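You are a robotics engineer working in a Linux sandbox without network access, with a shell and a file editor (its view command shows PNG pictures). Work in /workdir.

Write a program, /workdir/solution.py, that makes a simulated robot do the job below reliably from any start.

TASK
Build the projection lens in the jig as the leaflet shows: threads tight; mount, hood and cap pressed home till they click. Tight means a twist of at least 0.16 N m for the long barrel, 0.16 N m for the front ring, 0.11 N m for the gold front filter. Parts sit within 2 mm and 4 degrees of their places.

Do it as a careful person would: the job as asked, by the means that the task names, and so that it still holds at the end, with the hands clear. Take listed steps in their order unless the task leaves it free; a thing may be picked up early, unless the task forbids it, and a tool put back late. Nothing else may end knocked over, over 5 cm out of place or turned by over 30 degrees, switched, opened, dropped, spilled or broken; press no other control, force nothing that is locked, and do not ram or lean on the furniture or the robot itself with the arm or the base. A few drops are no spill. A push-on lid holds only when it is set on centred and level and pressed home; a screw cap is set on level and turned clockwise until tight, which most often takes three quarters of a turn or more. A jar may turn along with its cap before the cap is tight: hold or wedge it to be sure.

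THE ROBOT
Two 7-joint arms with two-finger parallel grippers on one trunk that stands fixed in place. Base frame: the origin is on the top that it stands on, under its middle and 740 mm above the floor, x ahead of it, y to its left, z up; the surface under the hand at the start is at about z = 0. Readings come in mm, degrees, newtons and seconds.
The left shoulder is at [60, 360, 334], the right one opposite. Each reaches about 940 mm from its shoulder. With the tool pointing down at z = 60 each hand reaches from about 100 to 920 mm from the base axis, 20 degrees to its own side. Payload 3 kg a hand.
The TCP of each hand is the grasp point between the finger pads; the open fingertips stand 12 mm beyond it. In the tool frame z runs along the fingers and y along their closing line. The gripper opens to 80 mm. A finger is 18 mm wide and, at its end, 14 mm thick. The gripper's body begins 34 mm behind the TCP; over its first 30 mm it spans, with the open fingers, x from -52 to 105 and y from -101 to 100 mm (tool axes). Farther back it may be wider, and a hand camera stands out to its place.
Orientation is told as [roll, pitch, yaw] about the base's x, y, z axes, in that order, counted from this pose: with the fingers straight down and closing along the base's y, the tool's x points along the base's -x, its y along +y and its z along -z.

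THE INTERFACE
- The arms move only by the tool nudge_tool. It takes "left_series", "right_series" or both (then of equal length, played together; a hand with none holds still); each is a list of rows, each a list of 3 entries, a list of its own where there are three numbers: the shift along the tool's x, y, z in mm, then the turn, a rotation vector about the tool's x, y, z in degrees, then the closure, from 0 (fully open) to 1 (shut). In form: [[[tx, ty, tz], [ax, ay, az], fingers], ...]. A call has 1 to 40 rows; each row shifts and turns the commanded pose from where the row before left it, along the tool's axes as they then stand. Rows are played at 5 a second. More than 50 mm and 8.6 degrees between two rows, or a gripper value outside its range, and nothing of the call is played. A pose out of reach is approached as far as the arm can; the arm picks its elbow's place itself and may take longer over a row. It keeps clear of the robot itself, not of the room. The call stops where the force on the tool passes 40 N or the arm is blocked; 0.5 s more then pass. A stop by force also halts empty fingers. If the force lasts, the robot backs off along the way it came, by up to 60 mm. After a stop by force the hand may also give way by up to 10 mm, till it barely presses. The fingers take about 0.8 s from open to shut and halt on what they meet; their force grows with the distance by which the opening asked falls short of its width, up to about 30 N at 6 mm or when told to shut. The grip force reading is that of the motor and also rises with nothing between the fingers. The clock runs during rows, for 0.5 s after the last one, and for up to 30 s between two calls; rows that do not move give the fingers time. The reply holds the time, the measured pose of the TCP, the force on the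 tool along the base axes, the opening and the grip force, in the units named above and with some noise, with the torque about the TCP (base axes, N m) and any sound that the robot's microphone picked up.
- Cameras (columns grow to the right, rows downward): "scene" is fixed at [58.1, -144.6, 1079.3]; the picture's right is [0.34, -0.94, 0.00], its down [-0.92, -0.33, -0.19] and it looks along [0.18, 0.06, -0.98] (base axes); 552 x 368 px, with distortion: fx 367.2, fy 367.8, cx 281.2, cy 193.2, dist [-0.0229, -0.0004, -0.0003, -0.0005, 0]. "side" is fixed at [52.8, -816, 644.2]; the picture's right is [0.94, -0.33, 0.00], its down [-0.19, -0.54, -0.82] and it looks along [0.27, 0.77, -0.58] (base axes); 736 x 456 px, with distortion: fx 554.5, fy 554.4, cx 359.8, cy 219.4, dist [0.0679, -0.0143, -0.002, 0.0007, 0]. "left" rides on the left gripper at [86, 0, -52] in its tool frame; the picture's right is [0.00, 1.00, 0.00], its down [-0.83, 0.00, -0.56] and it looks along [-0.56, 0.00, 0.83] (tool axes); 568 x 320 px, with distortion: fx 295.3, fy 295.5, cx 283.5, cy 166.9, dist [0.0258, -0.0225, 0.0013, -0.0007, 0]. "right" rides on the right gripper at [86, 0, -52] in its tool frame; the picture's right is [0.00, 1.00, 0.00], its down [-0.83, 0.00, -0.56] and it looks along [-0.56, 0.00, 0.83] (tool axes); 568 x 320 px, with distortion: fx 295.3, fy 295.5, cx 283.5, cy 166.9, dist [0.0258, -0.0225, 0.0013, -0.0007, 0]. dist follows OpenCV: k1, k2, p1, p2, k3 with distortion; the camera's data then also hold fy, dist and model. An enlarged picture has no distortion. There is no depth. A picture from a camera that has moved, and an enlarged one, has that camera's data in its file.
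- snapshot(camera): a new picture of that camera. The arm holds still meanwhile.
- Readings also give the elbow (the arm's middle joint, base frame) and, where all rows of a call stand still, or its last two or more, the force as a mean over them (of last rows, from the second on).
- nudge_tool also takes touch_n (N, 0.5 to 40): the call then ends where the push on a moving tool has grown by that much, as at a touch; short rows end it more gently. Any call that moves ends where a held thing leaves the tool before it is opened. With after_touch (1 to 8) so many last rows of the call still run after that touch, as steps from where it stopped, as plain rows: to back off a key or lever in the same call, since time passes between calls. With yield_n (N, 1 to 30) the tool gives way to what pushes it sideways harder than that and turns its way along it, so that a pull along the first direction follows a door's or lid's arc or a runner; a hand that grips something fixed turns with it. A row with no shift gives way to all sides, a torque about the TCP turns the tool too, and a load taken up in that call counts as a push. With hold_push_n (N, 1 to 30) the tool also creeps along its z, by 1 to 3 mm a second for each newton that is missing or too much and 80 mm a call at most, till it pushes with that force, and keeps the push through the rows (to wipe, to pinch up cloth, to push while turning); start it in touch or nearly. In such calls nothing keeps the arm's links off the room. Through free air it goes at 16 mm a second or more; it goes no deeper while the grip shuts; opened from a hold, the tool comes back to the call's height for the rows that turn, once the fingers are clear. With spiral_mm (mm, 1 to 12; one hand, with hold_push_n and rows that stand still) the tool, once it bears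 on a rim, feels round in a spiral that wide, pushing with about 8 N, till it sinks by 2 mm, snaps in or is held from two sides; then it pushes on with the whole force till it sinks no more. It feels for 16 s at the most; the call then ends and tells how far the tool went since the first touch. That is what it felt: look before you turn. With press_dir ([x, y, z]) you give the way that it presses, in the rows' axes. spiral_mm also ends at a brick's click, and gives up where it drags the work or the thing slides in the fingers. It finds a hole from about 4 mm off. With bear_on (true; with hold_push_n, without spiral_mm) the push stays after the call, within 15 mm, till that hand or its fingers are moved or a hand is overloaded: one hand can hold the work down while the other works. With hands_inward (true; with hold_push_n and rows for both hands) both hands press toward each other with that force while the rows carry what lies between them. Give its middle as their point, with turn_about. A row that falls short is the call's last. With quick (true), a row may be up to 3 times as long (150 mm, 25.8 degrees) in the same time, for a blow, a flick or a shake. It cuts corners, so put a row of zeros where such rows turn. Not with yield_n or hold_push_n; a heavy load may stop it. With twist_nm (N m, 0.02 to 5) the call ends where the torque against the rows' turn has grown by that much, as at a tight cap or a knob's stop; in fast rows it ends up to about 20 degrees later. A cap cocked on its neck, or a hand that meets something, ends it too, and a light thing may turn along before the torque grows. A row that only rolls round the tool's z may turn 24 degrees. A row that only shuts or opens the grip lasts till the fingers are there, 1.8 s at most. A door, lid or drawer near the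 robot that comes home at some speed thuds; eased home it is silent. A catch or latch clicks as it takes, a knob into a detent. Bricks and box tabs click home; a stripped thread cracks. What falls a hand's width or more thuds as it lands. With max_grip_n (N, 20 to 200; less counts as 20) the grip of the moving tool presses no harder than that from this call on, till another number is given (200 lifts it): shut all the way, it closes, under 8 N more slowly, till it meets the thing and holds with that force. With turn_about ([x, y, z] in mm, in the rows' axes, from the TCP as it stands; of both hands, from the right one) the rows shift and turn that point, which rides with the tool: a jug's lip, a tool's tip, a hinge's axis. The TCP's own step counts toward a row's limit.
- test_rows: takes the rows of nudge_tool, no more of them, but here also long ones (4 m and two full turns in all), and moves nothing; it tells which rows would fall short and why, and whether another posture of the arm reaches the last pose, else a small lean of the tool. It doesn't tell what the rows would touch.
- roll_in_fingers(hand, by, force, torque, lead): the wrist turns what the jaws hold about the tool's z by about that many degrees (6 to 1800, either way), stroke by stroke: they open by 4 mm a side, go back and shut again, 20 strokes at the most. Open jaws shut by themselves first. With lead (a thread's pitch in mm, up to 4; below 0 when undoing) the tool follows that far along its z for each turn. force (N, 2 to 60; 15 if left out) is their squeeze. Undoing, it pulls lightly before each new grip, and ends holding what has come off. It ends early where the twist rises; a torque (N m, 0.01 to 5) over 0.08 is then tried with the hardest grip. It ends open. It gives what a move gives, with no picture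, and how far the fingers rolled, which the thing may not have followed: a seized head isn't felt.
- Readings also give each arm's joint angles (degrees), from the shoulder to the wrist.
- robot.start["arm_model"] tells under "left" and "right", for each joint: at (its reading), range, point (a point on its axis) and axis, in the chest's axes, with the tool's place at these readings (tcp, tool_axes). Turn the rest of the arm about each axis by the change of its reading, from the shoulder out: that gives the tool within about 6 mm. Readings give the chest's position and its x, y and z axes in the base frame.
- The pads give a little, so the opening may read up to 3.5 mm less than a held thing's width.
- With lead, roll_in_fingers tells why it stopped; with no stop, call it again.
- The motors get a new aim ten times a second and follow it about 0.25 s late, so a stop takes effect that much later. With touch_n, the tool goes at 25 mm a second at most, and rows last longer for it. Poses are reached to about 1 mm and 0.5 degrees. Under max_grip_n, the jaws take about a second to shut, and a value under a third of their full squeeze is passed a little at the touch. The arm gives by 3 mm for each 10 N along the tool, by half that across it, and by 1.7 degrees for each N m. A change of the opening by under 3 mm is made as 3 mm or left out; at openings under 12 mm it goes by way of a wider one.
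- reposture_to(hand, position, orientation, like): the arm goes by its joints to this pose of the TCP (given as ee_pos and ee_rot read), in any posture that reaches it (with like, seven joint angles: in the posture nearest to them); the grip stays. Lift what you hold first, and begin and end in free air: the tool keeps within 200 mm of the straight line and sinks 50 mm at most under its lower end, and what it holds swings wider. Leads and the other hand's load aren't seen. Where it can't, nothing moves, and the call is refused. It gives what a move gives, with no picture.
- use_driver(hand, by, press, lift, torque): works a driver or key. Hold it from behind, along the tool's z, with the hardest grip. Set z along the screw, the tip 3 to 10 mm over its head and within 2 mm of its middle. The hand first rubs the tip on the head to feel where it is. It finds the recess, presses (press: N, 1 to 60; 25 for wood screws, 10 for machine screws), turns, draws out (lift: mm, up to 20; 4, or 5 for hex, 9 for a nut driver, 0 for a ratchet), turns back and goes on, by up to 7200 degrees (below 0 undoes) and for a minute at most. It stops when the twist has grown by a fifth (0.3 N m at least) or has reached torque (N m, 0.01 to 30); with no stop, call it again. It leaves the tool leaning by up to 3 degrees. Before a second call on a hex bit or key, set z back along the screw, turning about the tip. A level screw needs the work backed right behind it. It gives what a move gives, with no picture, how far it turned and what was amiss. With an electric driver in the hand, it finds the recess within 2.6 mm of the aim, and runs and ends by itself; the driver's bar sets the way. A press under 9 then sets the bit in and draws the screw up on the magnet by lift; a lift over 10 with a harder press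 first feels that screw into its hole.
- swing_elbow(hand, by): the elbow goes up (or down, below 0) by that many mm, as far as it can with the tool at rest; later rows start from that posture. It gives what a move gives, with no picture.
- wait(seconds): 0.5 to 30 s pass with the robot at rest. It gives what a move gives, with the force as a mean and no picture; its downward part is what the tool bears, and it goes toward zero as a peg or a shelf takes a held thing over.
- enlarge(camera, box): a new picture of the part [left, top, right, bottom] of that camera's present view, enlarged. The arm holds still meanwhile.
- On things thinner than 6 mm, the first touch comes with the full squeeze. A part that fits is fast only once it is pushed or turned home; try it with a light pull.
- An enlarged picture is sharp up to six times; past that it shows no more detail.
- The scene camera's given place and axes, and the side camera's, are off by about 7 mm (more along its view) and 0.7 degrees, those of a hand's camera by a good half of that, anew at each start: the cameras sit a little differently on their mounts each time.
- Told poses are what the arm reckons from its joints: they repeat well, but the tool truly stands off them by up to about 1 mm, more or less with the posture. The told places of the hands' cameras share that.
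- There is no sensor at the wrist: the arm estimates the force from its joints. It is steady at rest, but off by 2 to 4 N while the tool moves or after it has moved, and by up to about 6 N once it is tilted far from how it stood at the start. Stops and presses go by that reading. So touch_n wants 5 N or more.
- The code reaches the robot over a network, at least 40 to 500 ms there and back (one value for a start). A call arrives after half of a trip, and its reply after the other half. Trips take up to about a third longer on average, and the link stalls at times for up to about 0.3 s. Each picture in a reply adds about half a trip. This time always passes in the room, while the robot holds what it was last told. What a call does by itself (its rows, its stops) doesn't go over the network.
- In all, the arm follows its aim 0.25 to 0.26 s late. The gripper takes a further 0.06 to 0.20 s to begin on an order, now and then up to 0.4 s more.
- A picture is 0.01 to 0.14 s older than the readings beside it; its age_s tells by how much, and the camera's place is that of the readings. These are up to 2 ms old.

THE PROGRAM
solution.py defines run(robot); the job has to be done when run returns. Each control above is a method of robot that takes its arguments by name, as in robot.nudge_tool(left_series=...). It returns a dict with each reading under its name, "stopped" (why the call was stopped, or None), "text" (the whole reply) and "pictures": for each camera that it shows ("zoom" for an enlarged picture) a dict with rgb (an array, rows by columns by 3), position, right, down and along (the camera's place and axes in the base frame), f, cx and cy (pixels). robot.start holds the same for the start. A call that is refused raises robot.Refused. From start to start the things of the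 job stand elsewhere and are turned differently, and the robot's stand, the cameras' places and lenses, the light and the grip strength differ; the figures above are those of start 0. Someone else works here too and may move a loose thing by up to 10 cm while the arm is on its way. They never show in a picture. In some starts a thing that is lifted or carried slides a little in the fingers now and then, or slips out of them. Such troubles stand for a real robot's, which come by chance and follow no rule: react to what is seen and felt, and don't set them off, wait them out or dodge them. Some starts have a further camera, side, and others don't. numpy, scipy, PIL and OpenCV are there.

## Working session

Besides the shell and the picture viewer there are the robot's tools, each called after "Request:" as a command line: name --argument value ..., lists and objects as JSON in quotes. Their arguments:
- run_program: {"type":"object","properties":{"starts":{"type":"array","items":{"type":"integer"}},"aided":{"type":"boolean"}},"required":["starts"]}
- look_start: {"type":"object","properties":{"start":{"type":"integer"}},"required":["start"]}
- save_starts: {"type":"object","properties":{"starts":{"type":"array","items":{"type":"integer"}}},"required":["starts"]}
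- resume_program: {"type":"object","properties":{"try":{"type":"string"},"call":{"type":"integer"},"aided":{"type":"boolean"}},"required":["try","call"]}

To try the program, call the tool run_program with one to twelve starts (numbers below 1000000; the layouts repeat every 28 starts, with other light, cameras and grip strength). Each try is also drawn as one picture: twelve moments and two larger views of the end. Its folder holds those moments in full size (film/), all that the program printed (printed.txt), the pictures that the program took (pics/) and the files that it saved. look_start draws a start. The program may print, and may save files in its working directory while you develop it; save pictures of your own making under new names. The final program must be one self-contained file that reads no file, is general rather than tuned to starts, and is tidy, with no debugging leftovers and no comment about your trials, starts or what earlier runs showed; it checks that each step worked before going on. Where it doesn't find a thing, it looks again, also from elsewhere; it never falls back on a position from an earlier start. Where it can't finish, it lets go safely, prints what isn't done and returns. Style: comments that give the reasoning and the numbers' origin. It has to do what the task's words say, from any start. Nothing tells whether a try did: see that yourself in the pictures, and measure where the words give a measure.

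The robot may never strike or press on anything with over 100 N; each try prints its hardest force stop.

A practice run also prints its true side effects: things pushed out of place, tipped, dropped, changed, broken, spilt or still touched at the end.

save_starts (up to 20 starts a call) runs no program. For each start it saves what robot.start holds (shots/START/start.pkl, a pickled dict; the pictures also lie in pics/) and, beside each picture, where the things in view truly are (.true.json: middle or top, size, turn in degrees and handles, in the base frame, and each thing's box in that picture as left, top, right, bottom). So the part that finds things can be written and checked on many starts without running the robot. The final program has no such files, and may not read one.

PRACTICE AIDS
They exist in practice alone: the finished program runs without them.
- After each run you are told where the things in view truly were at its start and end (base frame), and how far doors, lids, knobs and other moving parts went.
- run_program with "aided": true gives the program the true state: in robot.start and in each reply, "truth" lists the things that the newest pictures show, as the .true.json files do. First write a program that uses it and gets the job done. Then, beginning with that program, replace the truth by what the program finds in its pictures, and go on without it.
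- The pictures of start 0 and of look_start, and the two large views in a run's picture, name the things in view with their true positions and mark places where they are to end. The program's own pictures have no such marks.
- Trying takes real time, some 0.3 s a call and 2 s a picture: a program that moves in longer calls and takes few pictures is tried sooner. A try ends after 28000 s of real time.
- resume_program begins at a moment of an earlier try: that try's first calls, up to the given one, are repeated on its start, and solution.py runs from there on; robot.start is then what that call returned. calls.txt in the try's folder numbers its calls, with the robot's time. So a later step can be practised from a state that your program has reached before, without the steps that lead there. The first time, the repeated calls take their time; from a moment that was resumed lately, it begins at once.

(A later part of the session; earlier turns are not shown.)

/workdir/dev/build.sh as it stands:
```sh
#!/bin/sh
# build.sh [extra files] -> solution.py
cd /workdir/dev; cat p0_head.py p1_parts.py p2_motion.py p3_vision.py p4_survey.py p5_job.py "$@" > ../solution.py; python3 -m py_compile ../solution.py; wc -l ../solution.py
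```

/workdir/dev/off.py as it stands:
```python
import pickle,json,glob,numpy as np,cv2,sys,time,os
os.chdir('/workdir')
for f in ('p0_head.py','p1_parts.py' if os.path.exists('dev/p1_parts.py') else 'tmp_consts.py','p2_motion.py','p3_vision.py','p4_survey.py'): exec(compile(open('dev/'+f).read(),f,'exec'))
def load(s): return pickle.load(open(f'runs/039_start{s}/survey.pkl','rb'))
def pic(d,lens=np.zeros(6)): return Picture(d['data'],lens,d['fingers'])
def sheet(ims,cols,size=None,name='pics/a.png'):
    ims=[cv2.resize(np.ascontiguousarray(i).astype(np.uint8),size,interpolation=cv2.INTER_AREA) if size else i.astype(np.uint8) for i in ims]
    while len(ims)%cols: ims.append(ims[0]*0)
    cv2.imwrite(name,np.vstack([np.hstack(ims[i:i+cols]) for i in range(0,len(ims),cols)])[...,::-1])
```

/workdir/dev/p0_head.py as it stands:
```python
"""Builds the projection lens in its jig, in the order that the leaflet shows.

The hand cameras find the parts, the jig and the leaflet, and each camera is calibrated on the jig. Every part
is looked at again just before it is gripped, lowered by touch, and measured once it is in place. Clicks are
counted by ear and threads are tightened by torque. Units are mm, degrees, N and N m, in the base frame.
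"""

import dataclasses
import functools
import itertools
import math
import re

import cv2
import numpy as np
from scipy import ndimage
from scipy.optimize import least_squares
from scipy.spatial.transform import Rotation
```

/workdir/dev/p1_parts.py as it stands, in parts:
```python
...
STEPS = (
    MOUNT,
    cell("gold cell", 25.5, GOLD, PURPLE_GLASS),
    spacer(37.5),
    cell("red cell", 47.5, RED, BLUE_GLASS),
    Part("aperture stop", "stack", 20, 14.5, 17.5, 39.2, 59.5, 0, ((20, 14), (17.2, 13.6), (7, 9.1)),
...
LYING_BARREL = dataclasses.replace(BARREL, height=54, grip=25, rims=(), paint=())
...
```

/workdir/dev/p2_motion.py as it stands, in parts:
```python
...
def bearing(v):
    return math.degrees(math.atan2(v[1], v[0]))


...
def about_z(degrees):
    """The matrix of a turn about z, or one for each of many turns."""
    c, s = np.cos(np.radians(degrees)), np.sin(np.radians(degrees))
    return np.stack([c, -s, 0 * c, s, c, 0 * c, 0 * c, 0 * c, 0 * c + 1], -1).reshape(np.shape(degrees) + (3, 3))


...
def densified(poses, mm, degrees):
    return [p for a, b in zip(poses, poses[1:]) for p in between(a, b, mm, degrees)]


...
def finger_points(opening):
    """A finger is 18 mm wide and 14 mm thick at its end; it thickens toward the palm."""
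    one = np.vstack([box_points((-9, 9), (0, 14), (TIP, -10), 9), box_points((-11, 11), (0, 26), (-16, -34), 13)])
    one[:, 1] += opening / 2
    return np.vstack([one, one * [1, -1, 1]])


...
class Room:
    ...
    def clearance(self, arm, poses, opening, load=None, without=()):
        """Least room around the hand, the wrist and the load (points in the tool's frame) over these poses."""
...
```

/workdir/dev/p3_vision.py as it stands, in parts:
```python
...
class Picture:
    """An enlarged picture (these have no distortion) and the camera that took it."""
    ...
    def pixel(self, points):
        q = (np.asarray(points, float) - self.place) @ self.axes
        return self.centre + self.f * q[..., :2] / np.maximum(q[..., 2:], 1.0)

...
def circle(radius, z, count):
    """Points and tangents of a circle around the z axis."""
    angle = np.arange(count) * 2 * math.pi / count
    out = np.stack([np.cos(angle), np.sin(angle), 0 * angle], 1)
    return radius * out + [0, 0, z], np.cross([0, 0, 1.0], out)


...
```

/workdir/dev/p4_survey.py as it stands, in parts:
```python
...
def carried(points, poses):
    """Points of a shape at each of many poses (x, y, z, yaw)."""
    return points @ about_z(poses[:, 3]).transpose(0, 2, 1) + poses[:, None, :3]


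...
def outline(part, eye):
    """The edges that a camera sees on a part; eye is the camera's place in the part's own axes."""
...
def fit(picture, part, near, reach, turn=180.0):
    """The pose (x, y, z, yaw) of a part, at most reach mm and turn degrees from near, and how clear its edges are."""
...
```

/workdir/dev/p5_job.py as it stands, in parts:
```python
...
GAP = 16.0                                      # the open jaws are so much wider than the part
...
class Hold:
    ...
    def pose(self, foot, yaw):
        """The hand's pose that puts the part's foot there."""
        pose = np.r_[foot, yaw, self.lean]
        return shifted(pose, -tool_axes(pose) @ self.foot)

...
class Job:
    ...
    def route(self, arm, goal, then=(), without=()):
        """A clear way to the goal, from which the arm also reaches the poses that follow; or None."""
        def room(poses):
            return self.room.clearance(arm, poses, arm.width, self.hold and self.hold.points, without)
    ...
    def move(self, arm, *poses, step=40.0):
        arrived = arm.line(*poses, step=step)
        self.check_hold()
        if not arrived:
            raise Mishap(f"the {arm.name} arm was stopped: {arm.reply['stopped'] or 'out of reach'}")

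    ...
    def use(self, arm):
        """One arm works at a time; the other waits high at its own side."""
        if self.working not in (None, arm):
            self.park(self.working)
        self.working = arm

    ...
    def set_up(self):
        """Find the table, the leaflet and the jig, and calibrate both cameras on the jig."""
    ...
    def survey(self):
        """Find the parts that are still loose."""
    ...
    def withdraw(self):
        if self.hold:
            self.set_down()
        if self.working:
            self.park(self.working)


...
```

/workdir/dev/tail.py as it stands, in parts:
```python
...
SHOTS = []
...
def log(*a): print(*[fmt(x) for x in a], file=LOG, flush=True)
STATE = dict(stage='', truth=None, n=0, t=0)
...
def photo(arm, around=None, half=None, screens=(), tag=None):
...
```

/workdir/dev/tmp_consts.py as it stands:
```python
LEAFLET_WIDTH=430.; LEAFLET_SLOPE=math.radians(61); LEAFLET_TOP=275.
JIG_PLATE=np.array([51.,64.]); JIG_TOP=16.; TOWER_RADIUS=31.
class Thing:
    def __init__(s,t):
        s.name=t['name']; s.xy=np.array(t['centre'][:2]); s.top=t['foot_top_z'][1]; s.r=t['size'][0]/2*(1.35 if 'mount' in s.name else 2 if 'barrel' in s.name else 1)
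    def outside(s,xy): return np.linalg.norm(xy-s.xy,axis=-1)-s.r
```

```bash
cd /workdir; cat > dev/brief.sh <<'E'
#!/bin/sh
# brief.sh RUN : the log without plain calls
grep -v "test:\|things (" runs/$1/log.txt | grep -v '^     #' | grep -v "^> approach\|^> take\|^> fasten\|^> lower" | cut -c1-170
E
chmod +x dev/brief.sh; grep -A3 "> inspect" runs/041_start110/log.txt | grep "truth\|fit" | cut -c1-150; grep -A3 "> inspect" runs/041_start112/log.txt | grep "truth\|fit" | cut -c1-150;  grep -n "" runs/041_start111/log.txt | sed -n '/put_on gold/,/!! put_on/p' | grep -v "test:" | head -48 | cut -c1-200
```

```text
     truth square lens mount (340.00, -20.00, 21.00) (11.00, 31.00) yaw -90.00 tilt 0 rel [1.3, -1.3, 50.6]
     fit square mount [339.9, -18.0, 11.3, -0.1] 0.64 misfit 0.62
     truth square lens mount (340.00, -20.00, 20.00) (10.00, 30.00) yaw -90.00 tilt 0 rel [2.4, -0.8, 50.2]
     fit square mount [340.0, -17.0, 10.0, -0.1] 0.59 misfit 0.67
     truth gold lens cell (340.00, -19.00, 34.00) (26.00, 42.00) yaw 4.00 tilt 0 rel [0.4, 0.5, 47.0]
     fit gold cell [339.8, -18.4, 24.9, -0.4] 0.81 misfit 0.54
     truth spacer ring (340.00, -19.00, 45.00) (38.00, 52.00) yaw -147.00 tilt 0 rel [-1.2, 0.6, 46.7]
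     fit spacer ring [340.0, -18.1, 36.9, -0.4] 0.79 misfit 0.83
     truth red lens cell (341.00, -19.00, 56.00) (48.00, 64.00) yaw 177.00 tilt 0 rel [2.7, -0.9, 48.6]
     fit red cell [340.9, -17.7, 47.5, 0.1] 0.74 misfit 0.71
     truth aperture stop (341.00, -18.00, 67.00) (60.00, 74.00) yaw 148.00 tilt 0 rel [0.4, 0.3, 46.3]
     fit aperture stop [340.5, -16.8, 59.5, 0.1] 0.68 misfit 0.71
     truth green lens cell (340.00, -17.00, 78.00) (69.00, 86.00) yaw 33.00 tilt 0 rel [0.1, 0.7, 47.7]
     fit green cell [340.5, -15.8, 69.5, 0.1] 0.70 misfit 0.95
     truth square lens mount (390.00, -20.00, 21.00) (11.00, 31.00) yaw -89.00 tilt 0 rel [1.3, 0.6, 50.3]
     fit square mount [390.0, -20.4, 11.7, 0.2] 0.66 misfit 0.74
     truth square lens mount (390.00, -20.00, 20.00) (10.00, 30.00) yaw -89.00 tilt 0 rel [-0.3, 0.7, 49.8]
     fit square mount [390.0, -20.5, 10.4, 0.2] 0.66 misfit 0.76
     truth gold lens cell (390.00, -20.00, 34.00) (26.00, 42.00) yaw -118.00 tilt 0 rel [-0.1, 1.2, 48.5]
     fit gold cell [390.1, -20.0, 25.9, -0.2] 0.78 misfit 1.12
     truth spacer ring (390.00, -20.00, 45.00) (38.00, 52.00) yaw -145.00 tilt 0 rel [1.3, -0.4, 47.8]
     fit spacer ring [390.6, -20.4, 37.9, -0.2] 0.76 misfit 0.96
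     truth red lens cell (391.00, -21.00, 56.00) (48.00, 64.00) yaw 91.00 tilt 0 rel [-0.2, 1.0, 48.3]
     fit red cell [391.2, -20.8, 47.9, -0.2] 0.78 misfit 1.12
     truth aperture stop (391.00, -21.00, 67.00) (60.00, 74.00) yaw 107.00 tilt 0 rel [-0.1, -0.7, 47.6]
     fit aperture stop [391.9, -21.3, 59.9, -0.2] 0.72 misfit 0.62
     truth green lens cell (392.00, -22.00, 78.00) (69.00, 86.00) yaw -50.00 tilt 0 rel [0.6, 0.5, 48.0]
     fit green cell [392.1, -21.6, 69.9, -0.2] 0.75 misfit 1.14
     truth spacer ring (393.00, -22.00, 89.00) (81.00, 96.00) yaw -170.00 tilt 0 rel [0.1, 0.6, 47.5]
     fit spacer ring [393.0, -21.4, 81.9, -0.2] 0.75 misfit 0.99
94:> put_on gold cell
95:> take <gold cell [516.1, 1.4, 0.0, 0.0]>
96:> approach <gold cell [516.1, 1.4, 0.0, 0.0]>
97:     #175 t173 l nudg 20  [517.0, 1.7, 56.2] [0.2, 0.2, -14.6] F [0.1, -0.6, -0.1] T (0.12, 0.09, -0.01) w 54.90    
98:  < approach (L, [516.1, 1.4, 17.5, -15.0, 0.0])
99:     truth gold lens cell (518.00, 2.00, 8.00) (0.00, 17.00) yaw 148.00 tilt 0 rel [-1.1, 0.4, 48.2]
100:     fit gold cell [516.4, 1.2, 0.2, 0.0] 0.78 misfit 0.51
101:     #177 t174 l nudg 1  [516.4, 2.1, 44.6] [0.2, 0.1, -15.2] F [-1.1, -2.1, -0.5] T (0.28, -0.06, 0.11) w 54.90    
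102:     #178 t176 l nudg 9 {'touch_n': 6.0} [516.5, 1.5, 17.8] [0.2, 0.1, -15.2] F [-0.5, 0.4, 1.6] T (-0.06, 0.00, -0.05) w 54.90    
103:     #179 t178 l nudg 2  [516.6, 1.6, 17.7] [0.2, 0.1, -14.7] F [-0.5, 0.3, 1.4] T (-0.12, -0.03, -0.02) w 38.90    
104:     #180 t180 l nudg 3  [516.9, 0.8, 47.2] [0.2, 0.1, -14.7] F [-0.9, -0.1, -0.2] T (0.01, -0.05, 0.00) w 38.90    
105:  hold [0.0, -0.0, 17.5] 15.00 0
106:     truth gold lens cell (518.00, 1.00, 38.00) (29.00, 46.00) yaw 148.00 tilt 0 rel [-1.0, 0.4, 9.2]
107:> lower gold cell
108:     #183 t182 l nudg 6  [388.9, 79.0, 65.2] [-0.1, 0.1, -37.4] F [-0.8, 0.4, 0.1] T (-0.10, -0.10, 0.08) w 38.90    
109:     truth gold lens cell (390.00, 78.00, 56.00) (47.00, 64.00) yaw 125.00 tilt 1 rel [-1.5, -0.1, 9.2]
110:     #185 t183 l nudg 2  [388.2, 78.7, 52.1] [-0.1, 0.1, -37.5] F [-0.2, 1.4, 0.2] T (-0.11, -0.18, 0.03) w 38.90    
111:     #186 t185 l nudg 12 {'touch_n': 5.0} [389.5, 79.6, 46.6] [0.3, 0.2, -92.0] F [0.6, 0.3, 1.2] T (0.03, 0.03, 0.08) w 38.90   stopped in row 9 (left hand): the force on the tool changed  
112:     #187 t186 l nudg 1  [389.5, 79.4, 49.8] [-0.1, 0.0, -92.0] F [0.5, -0.7, 0.9] T (0.14, 0.02, -0.04) w 38.90    
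113:     #188 t188 l nudg 6  [390.0, 78.4, 50.8] [0.1, -0.1, -53.6] F [0.2, 0.0, -0.8] T (0.01, -0.05, -0.12) w 38.90    
114:     #189 t189 l nudg 10 {'touch_n': 5.0} [390.2, 79.7, 46.6] [0.3, 0.0, -79.0] F [1.0, 0.7, 1.8] T (-0.09, 0.07, 0.06) w 38.90   stopped in row 5 (left hand): the force on the tool changed  
115:     #190 t190 l nudg 1  [390.4, 79.7, 50.4] [-0.2, -0.1, -79.1] F [0.7, 1.0, 1.4] T (-0.06, 0.13, -0.01) w 38.90    
116:     #191 t191 l nudg 4  [387.2, 78.4, 49.3] [0.1, -0.1, -53.8] F [0.0, 0.9, 0.2] T (-0.06, -0.07, -0.07) w 38.90    
117:     #192 t192 l nudg 10 {'touch_n': 5.0} [386.6, 77.8, 47.8] [0.2, -0.1, -70.6] F [-1.8, -0.8, 1.6] T (0.08, -0.06, -0.01) w 38.90   stopped in row 4 (left hand): the force on the tool changed  
118:     #193 t193 l nudg 1  [386.9, 78.5, 50.6] [0.2, -0.1, -70.5] F [-1.3, -0.6, -0.3] T (0.07, -0.12, -0.07) w 38.90    
119:     #194 t195 l nudg 4  [388.3, 80.1, 51.9] [-0.4, -0.1, -45.8] F [-0.7, -0.1, -0.7] T (0.00, -0.09, -0.03) w 38.90    
120:     #195 t197 l nudg 11 {'touch_n': 5.0} [389.2, 80.3, 46.2] [0.1, 0.1, -86.2] F [-0.4, 0.5, 1.2] T (-0.02, -0.09, 0.04) w 38.90   stopped in row 7 (left hand): the force on the tool changed  
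121:     #196 t197 l nudg 1  [389.0, 80.2, 49.7] [0.1, 0.1, -86.1] F [-0.7, -0.1, 0.3] T (0.00, -0.13, -0.03) w 38.90    
122:     #197 t199 l nudg 5  [388.8, 76.9, 49.7] [-0.1, 0.0, -53.7] F [-0.1, -0.1, 0.5] T (0.09, -0.06, -0.03) w 38.90    
123:     #198 t201 l nudg 10 {'touch_n': 5.0} [389.4, 79.1, 46.5] [0.2, 0.1, -87.5] F [-0.3, 1.3, 1.4] T (0.00, -0.02, -0.02) w 38.60   stopped in row 6 (left hand): the force on the tool changed  
124:     #199 t202 l nudg 1  [389.0, 78.7, 49.8] [0.2, 0.1, -87.5] F [-0.9, 0.7, 0.3] T (-0.02, -0.14, -0.10) w 38.60    
125:     #200 t202 l nudg 1  [389.2, 79.2, 66.9] [-0.3, 0.0, -87.5] F [0.7, 0.5, -0.6] T (-0.04, -0.10, -0.05) w 38.60    
126:!! lower the gold cell catches 3.3 mm above its place
127:!! put_on the gold cell catches 3.3 mm above its place
146:> put_on gold cell
147:> take <gold cell [422.1, 209.5, 0.0, 0.0]>
148:> approach <gold cell [422.1, 209.5, 0.0, 0.0]>
149:     #283 t259 r nudg 26  [421.6, 210.2, 58.1] [0.2, 0.0, 105.0] F [-1.5, 0.2, -1.7] T (0.11, -0.22, -0.14) w 55.00    
150:  < approach (R, [422.1, 209.5, 17.5, 105.0, 0.0])
151:     truth gold lens cell (424.00, 209.00, 8.00) (0.00, 17.00) yaw 146.00 tilt 0 rel [1.8, -2.2, 50.1]
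152:     fit gold cell [423.3, 208.9, -0.6, 0.0] 0.81 misfit 0.35
153:     #285 t260 r nudg 1  [423.7, 208.6, 43.2] [-0.3, 0.0, 105.0] F [-1.3, 0.0, 0.6] T (0.21, -0.15, -0.03) w 55.00    
154:     #286 t262 r nudg 9 {'touch_n': 6.0} [423.3, 208.7, 16.5] [0.2, 0.0, 105.0] F [-0.8, 1.3, -0.4] T (-0.03, -0.12, -0.07) w 55.00    
155:     #287 t264 r nudg 2  [423.4, 208.7, 16.7] [0.2, 0.0, 105.0] F [-0.8, 0.5, 0.4] T (0.02, -0.08, -0.08) w 39.20    
156:     #288 t265 r nudg 2  [423.1, 209.0, 46.1] [0.2, 0.0, 105.1] F [-1.0, 0.3, -1.2] T (0.25, -0.18, -0.06) w 39.20    
157:  hold [-0.3, -0.0, 17.3] -105.00 0
158:     truth gold lens cell (423.00, 209.00, 38.00) (30.00, 46.00) yaw 146.00 tilt 0 rel [-0.0, 0.1, 8.1]
159:> lower gold cell
```

```bash
cd /workdir; grep -n "" runs/041_start111/log.txt | sed -n '128,135p;159,232p' | grep -v "test:" | grep -v "w 5[45].*329\|, 3[2-5][0-9]\.[0-9]\] " | cut -c1-200; grep -n "" runs/041_start111/log.txt | sed -n '60,93p'| cut -c1-200
```

```text
128:> set_down
129:     #202 t206 l nudg 13  [423.2, 209.3, 43.3] [0.4, 0.1, -22.8] F [-0.2, 0.8, 0.9] T (-0.12, 0.02, 0.07) w 38.60    
130:     #203 t208 l nudg 10 {'touch_n': 5.0} [423.0, 209.4, 17.8] [-0.3, 0.2, -22.8] F [-0.6, -0.4, 1.7] T (0.12, -0.02, 0.06) w 38.60   stopped in row 10 (left hand): the force on the tool passed  
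131:     #204 t209 l nudg 2  [423.1, 209.4, 17.8] [-0.3, 0.2, -22.8] F [-0.6, -0.7, 2.2] T (0.12, -0.07, 0.04) w 55.70    
132:     #205 t210 l nudg 2  [422.7, 209.1, 56.8] [-0.3, 0.2, -22.7] F [-1.0, -0.4, 0.6] T (0.20, -0.12, -0.12) w 55.70    
133:> survey
159:> lower gold cell
160:     #291 t267 r nudg 8  [388.0, 78.4, 65.9] [-0.1, 0.2, 138.3] F [-1.9, 0.3, -0.7] T (0.00, -0.28, -0.16) w 39.20    
161:     truth gold lens cell (388.00, 79.00, 58.00) (50.00, 66.00) yaw 179.00 tilt 0 rel [-0.4, -0.4, 7.9]
162:     #293 t268 r nudg 2  [387.9, 78.8, 52.4] [-0.1, 0.2, 138.3] F [-0.6, 0.4, -1.8] T (-0.05, -0.09, -0.10) w 39.20    
163:     #294 t271 r nudg 13 {'touch_n': 5.0} [388.8, 78.7, 45.5] [-0.3, 0.0, 93.5] F [-0.7, 1.3, -0.3] T (0.13, -0.12, -0.06) w 39.20   stopped in row 9 (right hand): the force on the tool changed 
164:     #295 t271 r nudg 1  [389.2, 78.3, 49.2] [0.2, 0.2, 93.0] F [-0.9, 0.9, -1.6] T (-0.01, -0.10, -0.11) w 39.20    
165:     #296 t273 r nudg 6  [388.6, 78.8, 48.4] [-0.1, 0.2, 130.2] F [-1.6, 1.0, 0.5] T (0.11, -0.19, -0.14) w 39.20    
166:     #297 t275 r nudg 10 {'touch_n': 5.0} [389.8, 79.5, 44.0] [-0.1, -0.4, 83.8] F [-1.7, 1.1, -1.3] T (0.18, -0.22, -0.14) w 39.20   stopped in row 8 (right hand): the force on the tool changed 
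167:     #298 t276 r nudg 1  [389.9, 79.4, 47.2] [0.0, -0.3, 83.9] F [-0.9, 0.1, -1.0] T (0.20, -0.04, -0.20) w 39.20    
168:     #299 t278 r nudg 5  [386.3, 78.9, 47.4] [-0.1, -0.3, 113.8] F [-0.4, 0.2, -2.1] T (0.11, 0.02, -0.22) w 39.20    
169:     #300 t279 r nudg 8 {'touch_n': 5.0} [386.5, 79.0, 46.5] [0.0, 0.1, 107.0] F [-1.0, 1.1, -0.4] T (0.06, -0.08, -0.29) w 39.20   stopped in row 3 (right hand): the force on the tool changed 
170:     #301 t280 r nudg 1  [386.3, 79.2, 49.2] [0.0, 0.1, 107.0] F [-2.0, 0.6, -1.2] T (0.11, -0.19, -0.26) w 39.20    
171:     #302 t281 r nudg 5  [388.2, 80.6, 51.0] [0.0, 0.2, 138.0] F [-1.2, 0.8, -1.0] T (0.07, -0.06, -0.10) w 39.20    
172:     #303 t283 r nudg 11 {'touch_n': 5.0} [389.3, 79.5, 45.0] [0.1, -0.2, 84.3] F [-0.2, 0.6, -1.1] T (0.20, -0.10, -0.06) w 39.20   stopped in row 9 (right hand): the force on the tool changed 
173:     #304 t284 r nudg 1  [389.4, 79.6, 47.7] [0.1, -0.2, 84.4] F [-1.0, 0.7, -1.8] T (0.13, -0.04, -0.13) w 39.20    
174:     #305 t286 r nudg 6  [387.2, 77.0, 49.1] [-0.2, -0.2, 121.9] F [-1.0, 1.4, -1.7] T (0.07, -0.06, -0.14) w 39.20    
175:     #306 t287 r nudg 9 {'touch_n': 5.0} [388.4, 76.8, 46.7] [-0.2, 0.3, 106.8] F [-2.0, 0.6, 1.1] T (0.08, -0.19, -0.20) w 39.20   stopped in row 4 (right hand): the force on the tool changed 
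176:     #307 t288 r nudg 1  [388.1, 76.9, 49.5] [-0.2, 0.3, 106.8] F [-1.3, 0.6, -1.0] T (0.16, -0.15, -0.15) w 39.20    
177:     #308 t289 r nudg 1  [388.2, 76.5, 67.5] [0.4, 0.4, 106.3] F [-2.2, 0.5, -1.9] T (0.02, -0.16, -0.15) w 39.20    
178:!! lower the gold cell catches 4.5 mm above its place
179:!! put_on the gold cell catches 4.5 mm above its place
180:> set_down
181:     #310 t291 r nudg 9  [197.3, 10.0, 42.6] [-0.1, 0.0, 69.6] F [-1.5, 0.1, -1.9] T (0.11, -0.13, -0.05) w 39.20    
182:     #311 t294 r nudg 10 {'touch_n': 5.0} [196.8, 10.2, 16.5] [-0.1, 0.1, 69.6] F [-2.1, -0.9, 0.7] T (0.19, -0.09, -0.07) w 39.10   stopped in row 10 (right hand): the force on the tool change 
183:     #312 t295 r nudg 2  [196.8, 10.2, 16.4] [-0.1, 0.1, 69.6] F [-2.0, -0.3, 0.4] T (0.17, -0.11, -0.08) w 55.20    
184:     #313 t296 r nudg 2  [196.8, 10.0, 55.9] [-0.1, 0.0, 69.7] F [-0.9, 0.5, -0.1] T (0.01, -0.13, -0.18) w 55.20    
185:> survey
197:  things (<aperture ring [359.6, -54.1, 0.0, 0.0]>, <spacer ring [333.6, 204.0, 0.0, 0.0]>, <lens hood [504.9, 138.4, 0.0, 0.0]>, <gold front filter [340.7, -158.4, 0.0, 0.0]>, <front ring [285.8,
198:> put_on gold cell
199:> take <gold cell [195.0, 10.5, 0.0, 0.0]>
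200:> approach <gold cell [195.0, 10.5, 0.0, 0.0]>
201:     #389 t345 l nudg 20  [194.8, 11.5, 56.7] [-0.1, 0.2, -60.1] F [-0.2, 0.7, 2.2] T (0.02, -0.06, 0.11) w 55.70    
202:  < approach (L, [195.0, 10.5, 17.5, -60.0, 0.0])
203:     truth gold lens cell (197.00, 10.00, 8.00) (0.00, 17.00) yaw 110.00 tilt 0 rel [-2.6, 1.2, 48.7]
204:     fit gold cell [195.6, 9.8, 0.2, 0.0] 0.79 misfit 0.39
205:     #391 t346 l nudg 1  [194.7, 10.2, 44.3] [-0.2, 0.1, -60.2] F [0.4, -0.3, 1.0] T (-0.01, -0.02, 0.16) w 55.70    
206:     #392 t348 l nudg 9 {'touch_n': 6.0} [195.0, 9.8, 17.8] [-0.2, 0.1, -60.1] F [-1.1, -0.2, 1.2] T (0.00, -0.18, 0.10) w 55.70    
207:     #393 t350 l nudg 2  [194.9, 9.8, 17.6] [0.2, 0.1, -59.6] F [-0.9, 0.8, 1.3] T (-0.05, -0.19, 0.11) w 38.60    
208:     #394 t352 l nudg 3  [195.5, 9.1, 47.8] [0.2, 0.0, -59.7] F [-0.5, 0.6, -0.2] T (-0.05, -0.09, -0.01) w 38.60    
209:  hold [-0.4, 0.0, 17.4] 60.00 0
210:     truth gold lens cell (196.00, 9.00, 38.00) (30.00, 47.00) yaw 110.00 tilt 1 rel [-0.3, 0.3, 9.8]
211:> lower gold cell
212:     #397 t355 l nudg 8  [388.8, 79.4, 66.1] [-0.1, -0.3, -37.6] F [-0.9, -0.4, 1.8] T (0.15, -0.12, 0.07) w 38.60    
213:     truth gold lens cell (389.00, 79.00, 57.00) (48.00, 66.00) yaw 132.00 tilt 1 rel [-0.4, -0.2, 9.1]
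214:     #399 t356 l nudg 2  [388.4, 78.5, 51.5] [0.1, 0.0, -37.3] F [-0.2, -0.9, -0.2] T (0.09, -0.08, 0.09) w 38.60    
215:     #400 t358 l nudg 12 {'touch_n': 5.0} [389.6, 80.1, 45.5] [0.3, 0.2, -92.5] F [2.1, 0.5, 0.1] T (0.09, -0.04, 0.08) w 38.60   stopped in row 9 (left hand): the force on the tool changed  
216:     #401 t359 l nudg 1  [389.4, 80.0, 49.1] [-0.1, 0.1, -92.9] F [0.7, -0.4, 0.1] T (0.05, -0.11, 0.06) w 38.60    
217:     #402 t361 l nudg 5  [389.8, 79.0, 49.5] [-0.1, 0.0, -61.5] F [-2.2, 0.4, -0.4] T (-0.11, -0.14, 0.07) w 38.60    
218:     #403 t363 l nudg 9 {'touch_n': 5.0} [390.3, 79.6, 43.4] [0.0, 0.3, -103.1] F [-0.4, 0.7, 0.8] T (-0.03, 0.00, 0.18) w 38.60   stopped in row 7 (left hand): the force on the tool changed  
219:     #404 t364 l nudg 2  [390.3, 79.5, 43.3] [0.0, 0.3, -103.6] F [-0.4, 0.8, 0.8] T (-0.06, 0.03, 0.16) w 54.70    
220:> inspect L gold cell 25.50
221:     #405 t364 l nudg 1  [390.1, 79.2, 81.9] [0.0, 0.2, -103.6] F [-0.1, -0.6, 1.1] T (0.13, -0.05, -0.05) w 54.70    
222:     truth gold lens cell (390.00, 80.00, 34.00) (26.00, 42.00) yaw 64.00 tilt 0 rel [0.6, -0.3, 47.9]
223:     fit gold cell [390.0, 79.9, 25.7, -0.1] 0.83 misfit 0.58
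224:  < inspect ([0.9, 0.4], 0.83)
225:> fasten gold cell
226:  clicks 1
227:> put_on spacer ring
228:> take <spacer ring [333.6, 204.0, 0.0, 0.0]>
229:> approach <spacer ring [333.6, 204.0, 0.0, 0.0]>
230:     #408 t367 l nudg 7  [333.1, 204.6, 55.1] [-0.1, -0.2, -75.1] F [0.8, -0.4, 1.1] T (0.08, 0.16, 0.07) w 54.70    
231:  < approach (L, [333.6, 204.0, 17.5, -75.0, 0.0])
232:     truth spacer ring (334.00, 205.00, 7.00) (0.00, 15.00) yaw -98.00 tilt 0 rel [0.3, 1.1, 48.1]
60:     truth square lens mount (551.00, 454.00, 40.00) (30.00, 50.00) yaw 112.00 tilt 0 rel [0.3, -0.1, 9.8]
61:> lower square mount
62:     #152 t150 l nudg 30  [388.6, 79.1, 53.8] [0.1, 0.2, -140.4] F [0.2, -0.1, 1.8] T (0.05, 0.10, 0.03) w 38.90    
63:     truth square lens mount (389.00, 79.00, 44.00) (34.00, 54.00) yaw 1.00 tilt 0 rel [0.2, 0.3, 9.8]
64:     #154 t151 l nudg 2  [389.1, 79.7, 39.4] [0.1, 0.1, -140.4] F [0.1, 0.8, 1.4] T (-0.10, 0.11, 0.01) w 38.90    
65:     #155 t153 l nudg 11 {'touch_n': 5.0} [389.6, 79.7, 32.3] [0.1, 0.0, -140.8] F [0.8, 1.5, 0.5] T (-0.17, -0.06, -0.01) w 38.90   stopped in row 9 (left hand): the force on the tool changed  
66:     #156 t154 l nudg 2  [388.8, 79.4, 32.3] [0.1, 0.0, -140.3] F [0.0, 1.1, 1.3] T (-0.16, -0.02, 0.00) w 54.90    
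67:> inspect L square mount 11.30
68:     #157 t155 l nudg 1  [388.6, 79.3, 71.5] [0.1, 0.0, -140.3] F [-1.8, 0.1, 0.6] T (0.01, -0.22, -0.19) w 54.90    
69:     truth square lens mount (390.00, 80.00, 21.00) (11.00, 31.00) yaw 1.00 tilt 0 rel [1.5, 0.3, 50.5]
70:     fit square mount [388.8, 79.2, 11.5, 0.8] 0.68 misfit 0.67
71:  < inspect ([-0.3, -0.4], 0.68)
72:> fasten square mount
73:> click L square mount
74:     #159 t156 l nudg 1  [388.8, 79.5, 51.3] [0.0, -0.1, -140.3] F [0.4, -2.2, 0.8] T (0.21, 0.02, 0.07) w 54.90    
75:     #160 t157 l nudg 2  [388.7, 79.6, 51.3] [0.0, -0.1, -140.2] F [0.4, -2.0, 0.6] T (0.17, 0.02, 0.08) w 23.00    
76:     #161 t158 l nudg 2  [388.8, 79.4, 44.7] [0.0, -0.1, -140.2] F [0.7, -0.3, 1.4] T (0.10, -0.02, 0.11) w 23.00    
77:> press L [388.8, 79.3, 44.5, -140.3, -0.0] 33
78:     #162 t159 l nudg 1  [388.7, 79.5, 43.8] [0.0, -0.1, -140.2] F [0.3, -0.2, 1.6] T (0.17, -0.04, 0.08) w 23.00    
79:     #163 t159 l nudg 1  [388.8, 79.5, 43.6] [0.0, -0.1, -140.3] F [-0.4, 1.0, 8.3] T (0.22, -0.02, 0.07) w 23.00    
80:     #164 t160 l nudg 1  [388.9, 79.5, 43.6] [-0.1, -0.1, -140.3] F [-1.2, 2.0, 11.5] T (0.22, 0.00, 0.04) w 23.00    
81:     #165 t161 l nudg 1  [388.8, 79.5, 43.5] [0.1, -0.1, -140.3] F [-0.6, 0.0, 13.6] T (0.20, -0.01, 0.06) w 23.00    
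82:     #166 t162 l nudg 1  [388.8, 79.5, 43.5] [0.1, -0.1, -140.4] F [-1.2, 0.7, 17.0] T (0.21, 0.01, 0.06) w 23.00    
83:     #167 t162 l nudg 1  [388.8, 79.5, 43.4] [0.1, -0.1, -140.4] F [-1.7, 1.2, 20.0] T (0.21, 0.03, 0.04) w 23.00    
84:     #168 t163 l nudg 1  [388.7, 79.6, 42.3] [0.0, -0.1, -140.4] F [-1.7, 2.2, 21.6] T (0.23, 0.09, 0.06) w 23.00  HEARD snap  
85:     #169 t164 l nudg 2  [388.7, 79.6, 42.4] [0.0, -0.1, -140.2] F [0.6, -0.1, 1.8] T (0.16, -0.02, 0.10) w 23.00    
86:     #170 t165 l nudg 1  [388.6, 79.6, 50.9] [0.0, -0.1, -140.2] F [0.7, 0.3, 0.8] T (-0.02, 0.05, -0.05) w 23.00    
87:     #171 t166 l nudg 2  [388.6, 79.5, 50.9] [0.0, -0.1, -140.2] F [0.6, 0.2, 0.8] T (-0.01, 0.03, -0.05) w 54.90    
88:> inspect L square mount 10
89:     #172 t167 l nudg 1  [389.0, 79.4, 70.0] [0.0, -0.1, -140.2] F [-0.9, 0.2, -1.1] T (0.16, -0.12, -0.05) w 54.90    
90:     truth square lens mount (390.00, 80.00, 20.00) (10.00, 30.00) yaw 1.00 tilt 0 rel [1.2, 0.2, 50.0]
91:     fit square mount [388.7, 78.9, 10.2, 0.3] 0.68 misfit 0.67
92:  < inspect ([-0.4, -0.6], 0.68)
93:  clicks 1
```

```bash
cd /workdir; cat > dev/x_m.py <<'E'
def _run(robot):
    job=Job(robot); job.set_up(); job.survey(); STATE['stage']='four'
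    things=sorted(job.room.things,key=lambda t:-t.pose[1])
    for i,t in enumerate(things):
        if t.part is None or t.part is LYING_BARREL: continue
        arms=[a for a in job.arms if 300<np.linalg.norm(t.pose[:2]-a.base)<700]
        if not arms or np.linalg.norm(t.pose[:2])<200: continue
        a=min(arms,key=lambda a:np.linalg.norm(t.pose[:2]-a.base)); job.use(a); a.opening=t.part.width+GAP
        mid=bearing(t.pose[:2]-a.base)-45*a.side
        poses=[np.r_[t.pose[:2],t.part.height+40,mid+d,0] for d in (-135,-45,45,135)]
        if job.room.clearance(a,densified(poses,10,10),a.opening,without=[t])<5: continue
        w=job.route(a,poses[0],poses[1:])
        if not w: continue
        job.move(a,*w)
        for p in poses:
            job.move(a,p); photo(a,t.pose[:3]+[0,0,t.part.grip],1.7*t.part.radius,tag='four'); SHOTS[-1].update(part=t.part.name,pose=t.pose,i=i)
    job.withdraw()
E
dev/build.sh tail.py x_m.py
```

```text
1307 ../solution.py
```

Request:
run_program --starts '[111,113,114,115]' --aided true

```text
start 111: the program ran to its end; ended at 407 s after 289 calls; force stops 0; side effects: none; picture: runs/042_start111/film.png
truly, at the start (base frame, mm): gold lens cell middle [518.0, 2.0, 8.0], turned 148.0 degrees; spacer ring middle [334.0, 205.0, 7.0], turned -98.0 degrees; red lens cell middle [503.0, 224.0, 8.0], turned -52.0 degrees; aperture stop middle [265.0, 73.0, 7.0], turned -126.0 degrees; green lens cell middle [403.0, 356.0, 8.0], turned 143.0 degrees; spacer ring middle [500.0, 354.0, 7.0], turned 47.0 degrees; blue lens cell middle [227.0, 203.0, 8.0], turned -119.0 degrees; aperture ring middle [360.0, -54.0, 8.0], turned 51.0 degrees; orange trim ring middle [398.0, -252.0, 6.0], turned -35.0 degrees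; ribbed focus ring middle [515.0, -120.0, 22.0], turned 18.0 degrees; square lens mount middle [552.0, 455.0, 10.0], turned 112.0 degrees; long barrel middle [494.0, -265.0, 25.0], turned -81.0 degrees; front ring middle [287.0, -244.0, 10.0], turned 22.0 degrees; gold front filter middle [343.0, -159.0, 7.0], turned -68.0 degrees; lens hood middle [507.0, 138.0, 14.0], turned -167.0 degrees; white lens cap middle [270.0, -72.0, 8.0], turned -81.0 degrees
truly, at the end (base frame, mm): gold lens cell middle [518.0, 2.0, 8.0], turned 148.0 degrees; spacer ring middle [334.0, 205.0, 7.0], turned -98.0 degrees; red lens cell middle [503.0, 224.0, 8.0], turned -52.0 degrees; aperture stop middle [265.0, 73.0, 7.0], turned -126.0 degrees; green lens cell middle [403.0, 356.0, 8.0], turned 143.0 degrees; spacer ring middle [500.0, 354.0, 7.0], turned 47.0 degrees; blue lens cell middle [227.0, 203.0, 8.0], turned -119.0 degrees; aperture ring middle [360.0, -54.0, 8.0], turned 51.0 degrees; orange trim ring middle [398.0, -252.0, 6.0], turned -35.0 degrees; ribbed focus ring middle [515.0, -120.0, 22.0], turned 18.0 degrees; square lens mount middle [552.0, 455.0, 10.0], turned 112.0 degrees; long barrel middle [494.0, -265.0, 25.0], turned -81.0 degrees; front ring middle [287.0, -244.0, 10.0], turned 22.0 degrees; gold front filter middle [343.0, -159.0, 7.0], turned -68.0 degrees; lens hood middle [507.0, 138.0, 14.0], turned -167.0 degrees; white lens cap middle [270.0, -72.0, 8.0], turned -81.0 degrees
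calls 289 time 407.0

start 113: the program ran to its end; ended at 396 s after 268 calls; force stops 0; side effects: none; picture: runs/042_start113/film.png
truly, at the start (base frame, mm): gold lens cell middle [499.0, -115.0, 8.0], turned 147.0 degrees; spacer ring middle [106.0, 223.0, 7.0], turned -19.0 degrees; red lens cell middle [331.0, 89.0, 8.0], turned -134.0 degrees; aperture stop middle [491.0, 0.0, 7.0], turned -178.0 degrees; green lens cell middle [342.0, 402.0, 8.0], turned -21.0 degrees; spacer ring middle [456.0, 147.0, 7.0], turned 116.0 degrees; blue lens cell middle [245.0, -42.0, 8.0], turned 14.0 degrees; aperture ring middle [183.0, -180.0, 8.0], turned -24.0 degrees; orange trim ring middle [404.0, -303.0, 6.0], turned 71.0 degrees; ribbed focus ring middle [373.0, -144.0, 22.0], turned -136.0 degrees; square lens mount middle [570.0, 256.0, 10.0], turned 143.0 degrees; long barrel middle [503.0, -316.0, 25.0], turned -79.0 degrees; front ring middle [277.0, -271.0, 10.0], turned -57.0 degrees; gold front filter middle [176.0, -31.0, 7.0], turned 6.0 degrees; lens hood middle [501.0, -205.0, 14.0], turned 34.0 degrees; white lens cap middle [332.0, -419.0, 8.0], turned 83.0 degrees
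truly, at the end (base frame, mm): gold lens cell middle [499.0, -115.0, 8.0], turned 147.0 degrees; spacer ring middle [106.0, 223.0, 7.0], turned -19.0 degrees; red lens cell middle [331.0, 89.0, 8.0], turned -134.0 degrees; aperture stop middle [491.0, 0.0, 7.0], turned -178.0 degrees; green lens cell middle [342.0, 402.0, 8.0], turned -21.0 degrees; spacer ring middle [456.0, 147.0, 7.0], turned 116.0 degrees; blue lens cell middle [245.0, -42.0, 8.0], turned 14.0 degrees; aperture ring middle [183.0, -180.0, 8.0], turned -24.0 degrees; orange trim ring middle [404.0, -303.0, 6.0], turned 71.0 degrees; ribbed focus ring middle [373.0, -144.0, 22.0], turned -136.0 degrees; square lens mount middle [570.0, 256.0, 10.0], turned 143.0 degrees; long barrel middle [503.0, -316.0, 25.0], turned -79.0 degrees; front ring middle [277.0, -271.0, 10.0], turned -57.0 degrees; gold front filter middle [176.0, -31.0, 7.0], turned 6.0 degrees; lens hood middle [501.0, -205.0, 14.0], turned 34.0 degrees; white lens cap middle [332.0, -419.0, 8.0], turned 83.0 degrees
calls 268 time 395.6

start 114: the program ran to its end; ended at 418 s after 280 calls; force stops 0; side effects: none; picture: runs/042_start114/film.png
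truly, at the start (base frame, mm): gold lens cell middle [334.0, 260.0, 8.0], turned 49.0 degrees; spacer ring middle [300.0, 43.0, 7.0], turned -113.0 degrees; red lens cell middle [272.0, -70.0, 8.0], turned 149.0 degrees; aperture stop middle [251.0, 298.0, 7.0], turned 6.0 degrees; green lens cell middle [320.0, 173.0, 8.0], turned 71.0 degrees; spacer ring middle [467.0, 265.0, 7.0], turned -29.0 degrees; blue lens cell middle [490.0, 97.0, 8.0], turned 140.0 degrees; aperture ring middle [440.0, -295.0, 8.0], turned 68.0 degrees; orange trim ring middle [516.0, -76.0, 6.0], turned -52.0 degrees; ribbed focus ring middle [433.0, -179.0, 22.0], turned 81.0 degrees; square lens mount middle [242.0, 124.0, 10.0], turned -159.0 degrees; long barrel middle [224.0, -256.0, 25.0], turned -50.0 degrees; front ring middle [277.0, -150.0, 10.0], turned 73.0 degrees; gold front filter middle [188.0, -72.0, 7.0], turned 124.0 degrees; lens hood middle [421.0, -456.0, 14.0], turned -10.0 degrees; white lens cap middle [564.0, -344.0, 8.0], turned -102.0 degrees
truly, at the end (base frame, mm): gold lens cell middle [334.0, 260.0, 8.0], turned 49.0 degrees; spacer ring middle [300.0, 43.0, 7.0], turned -113.0 degrees; red lens cell middle [272.0, -70.0, 8.0], turned 149.0 degrees; aperture stop middle [251.0, 298.0, 7.0], turned 6.0 degrees; green lens cell middle [320.0, 173.0, 8.0], turned 71.0 degrees; spacer ring middle [467.0, 265.0, 7.0], turned -29.0 degrees; blue lens cell middle [451.0, 165.0, 8.0], turned 139.0 degrees; aperture ring middle [440.0, -295.0, 8.0], turned 68.0 degrees; orange trim ring middle [516.0, -76.0, 6.0], turned -52.0 degrees; ribbed focus ring middle [433.0, -179.0, 22.0], turned 81.0 degrees; square lens mount middle [242.0, 124.0, 10.0], turned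 -159.0 degrees; long barrel middle [224.0, -256.0, 25.0], turned -50.0 degrees; front ring middle [277.0, -150.0, 10.0], turned 73.0 degrees; gold front filter middle [188.0, -72.0, 7.0], turned 124.0 degrees; lens hood middle [421.0, -456.0, 14.0], turned -10.0 degrees; white lens cap middle [564.0, -344.0, 8.0], turned -102.0 degrees
calls 280 time 418.0

start 115: the program ran to its end; ended at 448 s after 254 calls; force stops 0; side effects: none; picture: runs/042_start115/film.png
truly, at the start (base frame, mm): gold lens cell middle [291.0, 167.0, 8.0], turned 32.0 degrees; spacer ring middle [400.0, 173.0, 7.0], turned 25.0 degrees; red lens cell middle [254.0, 7.0, 8.0], turned 144.0 degrees; aperture stop middle [257.0, 266.0, 7.0], turned 164.0 degrees; green lens cell middle [383.0, 329.0, 8.0], turned -102.0 degrees; spacer ring middle [439.0, 261.0, 7.0], turned 88.0 degrees; blue lens cell middle [504.0, 30.0, 8.0], turned 18.0 degrees; aperture ring middle [167.0, -90.0, 8.0], turned 89.0 degrees; orange trim ring middle [282.0, -128.0, 6.0], turned -177.0 degrees; ribbed focus ring middle [513.0, -77.0, 22.0], turned 171.0 degrees; square lens mount middle [180.0, 159.0, 10.0], turned 131.0 degrees; long barrel middle [552.0, -369.0, 25.0], turned -132.0 degrees; front ring middle [396.0, -149.0, 10.0], turned -87.0 degrees; gold front filter middle [414.0, -260.0, 7.0], turned -73.0 degrees; lens hood middle [164.0, -257.0, 14.0], turned -29.0 degrees; white lens cap middle [320.0, -379.0, 8.0], turned -55.0 degrees
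truly, at the end (base frame, mm): gold lens cell middle [291.0, 167.0, 8.0], turned 32.0 degrees; spacer ring middle [400.0, 173.0, 7.0], turned 25.0 degrees; red lens cell middle [254.0, 7.0, 8.0], turned 144.0 degrees; aperture stop middle [257.0, 266.0, 7.0], turned 164.0 degrees; green lens cell middle [383.0, 329.0, 8.0], turned -102.0 degrees; spacer ring middle [439.0, 261.0, 7.0], turned 88.0 degrees; blue lens cell middle [504.0, 30.0, 8.0], turned 18.0 degrees; aperture ring middle [167.0, -90.0, 8.0], turned 89.0 degrees; orange trim ring middle [282.0, -128.0, 6.0], turned -177.0 degrees; ribbed focus ring middle [513.0, -77.0, 22.0], turned 171.0 degrees; square lens mount middle [180.0, 159.0, 10.0], turned 131.0 degrees; long barrel middle [552.0, -369.0, 25.0], turned -132.0 degrees; front ring middle [396.0, -149.0, 10.0], turned -87.0 degrees; gold front filter middle [414.0, -260.0, 7.0], turned -73.0 degrees; lens hood middle [164.0, -257.0, 14.0], turned -29.0 degrees; white lens cap middle [320.0, -379.0, 8.0], turned -55.0 degrees
calls 254 time 448.3
```

```bash
cd /workdir; cat >> dev/off.py <<'E'
np.set_printoptions(suppress=True,linewidth=200)
PART={p.name:p for p in STEPS}
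def shots(run): return pickle.load(open(f'runs/{run}/shots.pkl','rb'))
def spic(d,extra=()):
    f=(d['at']+finger_points(d['width'])@d['axes'].T).reshape(2,-1,3)
    return Picture(d['data'],d['lens'],[*f,*extra])
def draw(p,part,pose,txt='',col=(255,0,0),im=None):
    im=p.rgb.astype(np.uint8).copy() if im is None else im
    for q in p.pixel(carried(outline(part,(p.place-pose[:3])@about_z(pose[3]))[0],pose[None])[0]): cv2.circle(im,tuple(map(int,np.rint(q))),1,col,-1)
    cv2.putText(im,txt,(5,24),0,.8,(255,255,0),2); return im
E
cat > t15.py <<'E'
exec(open('dev/off.py').read())
B={}; ims={}
for s in (111,113,114,115):
    G={}
    for d in shots(f'042_start{s}'):
        if d['tag']=='four': G.setdefault(d['i'],[]).append(d)
    for i,ds in G.items():
        part=PART[ds[0]['part']]; P=[spic(d) for d in ds]
        F=[fit(p,part,np.r_[d['pose'][:2],d['jig'][2],d['pose'][3]],10,8) for p,d in zip(P,ds)]
        m=np.mean([f[0] for f in F],0)
        b=np.array([(f[0][:3]-m[:3])@d['axes'] for f,d in zip(F,ds)])[:,:2]
        B.setdefault(part.name,[]).append('%d%s %s sd%.1f s%.2f'%(s,ds[0]['arm'][0],b.mean(0).round(1),b.std(0).max(),min(f[1] for f in F)))
        ims[part.name]=draw(P[1],part,F[1][0],part.name)
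for n,v in B.items(): print(n.ljust(17),' | '.join(v))
sheet(list(ims.values()),3,(480,270))
E
python3 t15.py
```

```text
square mount      111l [-0.3 -0.4] sd0.2 s0.73 | 114r [-0.5  0. ] sd0.1 s0.71 | 115r [-0.6 -0.2] sd0.2 s0.70
green cell        111l [ 0.2 -0.3] sd0.1 s0.71 | 114l [ 0.4 -0.4] sd0.2 s0.68 | 115l [-0.2 -0. ] sd0.2 s0.72
spacer ring       111l [ 0.1 -0.2] sd0.2 s0.80 | 111l [ 0.  -0.3] sd0.1 s0.80 | 113l [-0.2  0.4] sd0.2 s0.79 | 114l [ 0.3 -0.6] sd0.1 s0.78 | 115l [-0.2  0. ] sd0.1 s0.81 | 115l [-0.1  0. ] sd0.0 s0.82
red cell          111l [ 0.2 -0.1] sd0.2 s0.78 | 113l [-0.2  0.3] sd0.1 s0.78 | 114r [ 0.1 -0.1] sd0.2 s0.76
lens hood         111l [ 0.  -0.3] sd0.1 s0.75 | 113r [-0.   0.3] sd0.0 s0.77 | 114r [-0.  -0.1] sd0.2 s0.71
aperture ring     111r [-0.2 -0.2] sd0.1 s0.88 | 113l [0.2 0.3] sd0.1 s0.87 | 114r [ 0.4 -0.1] sd0.2 s0.86
white cap         111r [-0.7 -0.3] sd0.1 s0.61 | 114r [-0.2 -0.1] sd0.2 s0.63
focus ring        111r [-0.7 -0.1] sd0.1 s0.84 | 113r [-0.5  0.3] sd0.0 s0.81 | 114r [-0.4 -0.2] sd0.1 s0.79
gold front filter 111r [-0.3 -0.3] sd0.1 s0.83 | 115r [ 0.1 -0.2] sd0.1 s0.85
front ring        111l [ 0.8 -0.2] sd0.0 s0.70 | 113l [0.4 0.3] sd0.1 s0.72 | 114r [ 1.1 -0. ] sd0.4 s0.61 | 115r [ 1.1 -0.1] sd0.5 s0.61
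orange trim ring  111r [ 0.3 -0.2] sd0.1 s0.84 | 113r [0.9 0.5] sd0.1 s0.83 | 115r [ 0.8 -0.2] sd0.1 s0.81
aperture stop     113r [0.2 0.4] sd0.2 s0.70 | 115r [ 0.2 -0.2] sd0.2 s0.73
blue cell         113r [-0.1  0.4] sd0.1 s0.72 | 114l [-8.1 -1.3] sd4.0 s0.14
gold cell         113r [-0.1  0.4] sd0.1 s0.82 | 114r [ 0. -0.] sd0.1 s0.77 | 115r [ 0.  -0.1] sd0.1 s0.79
```

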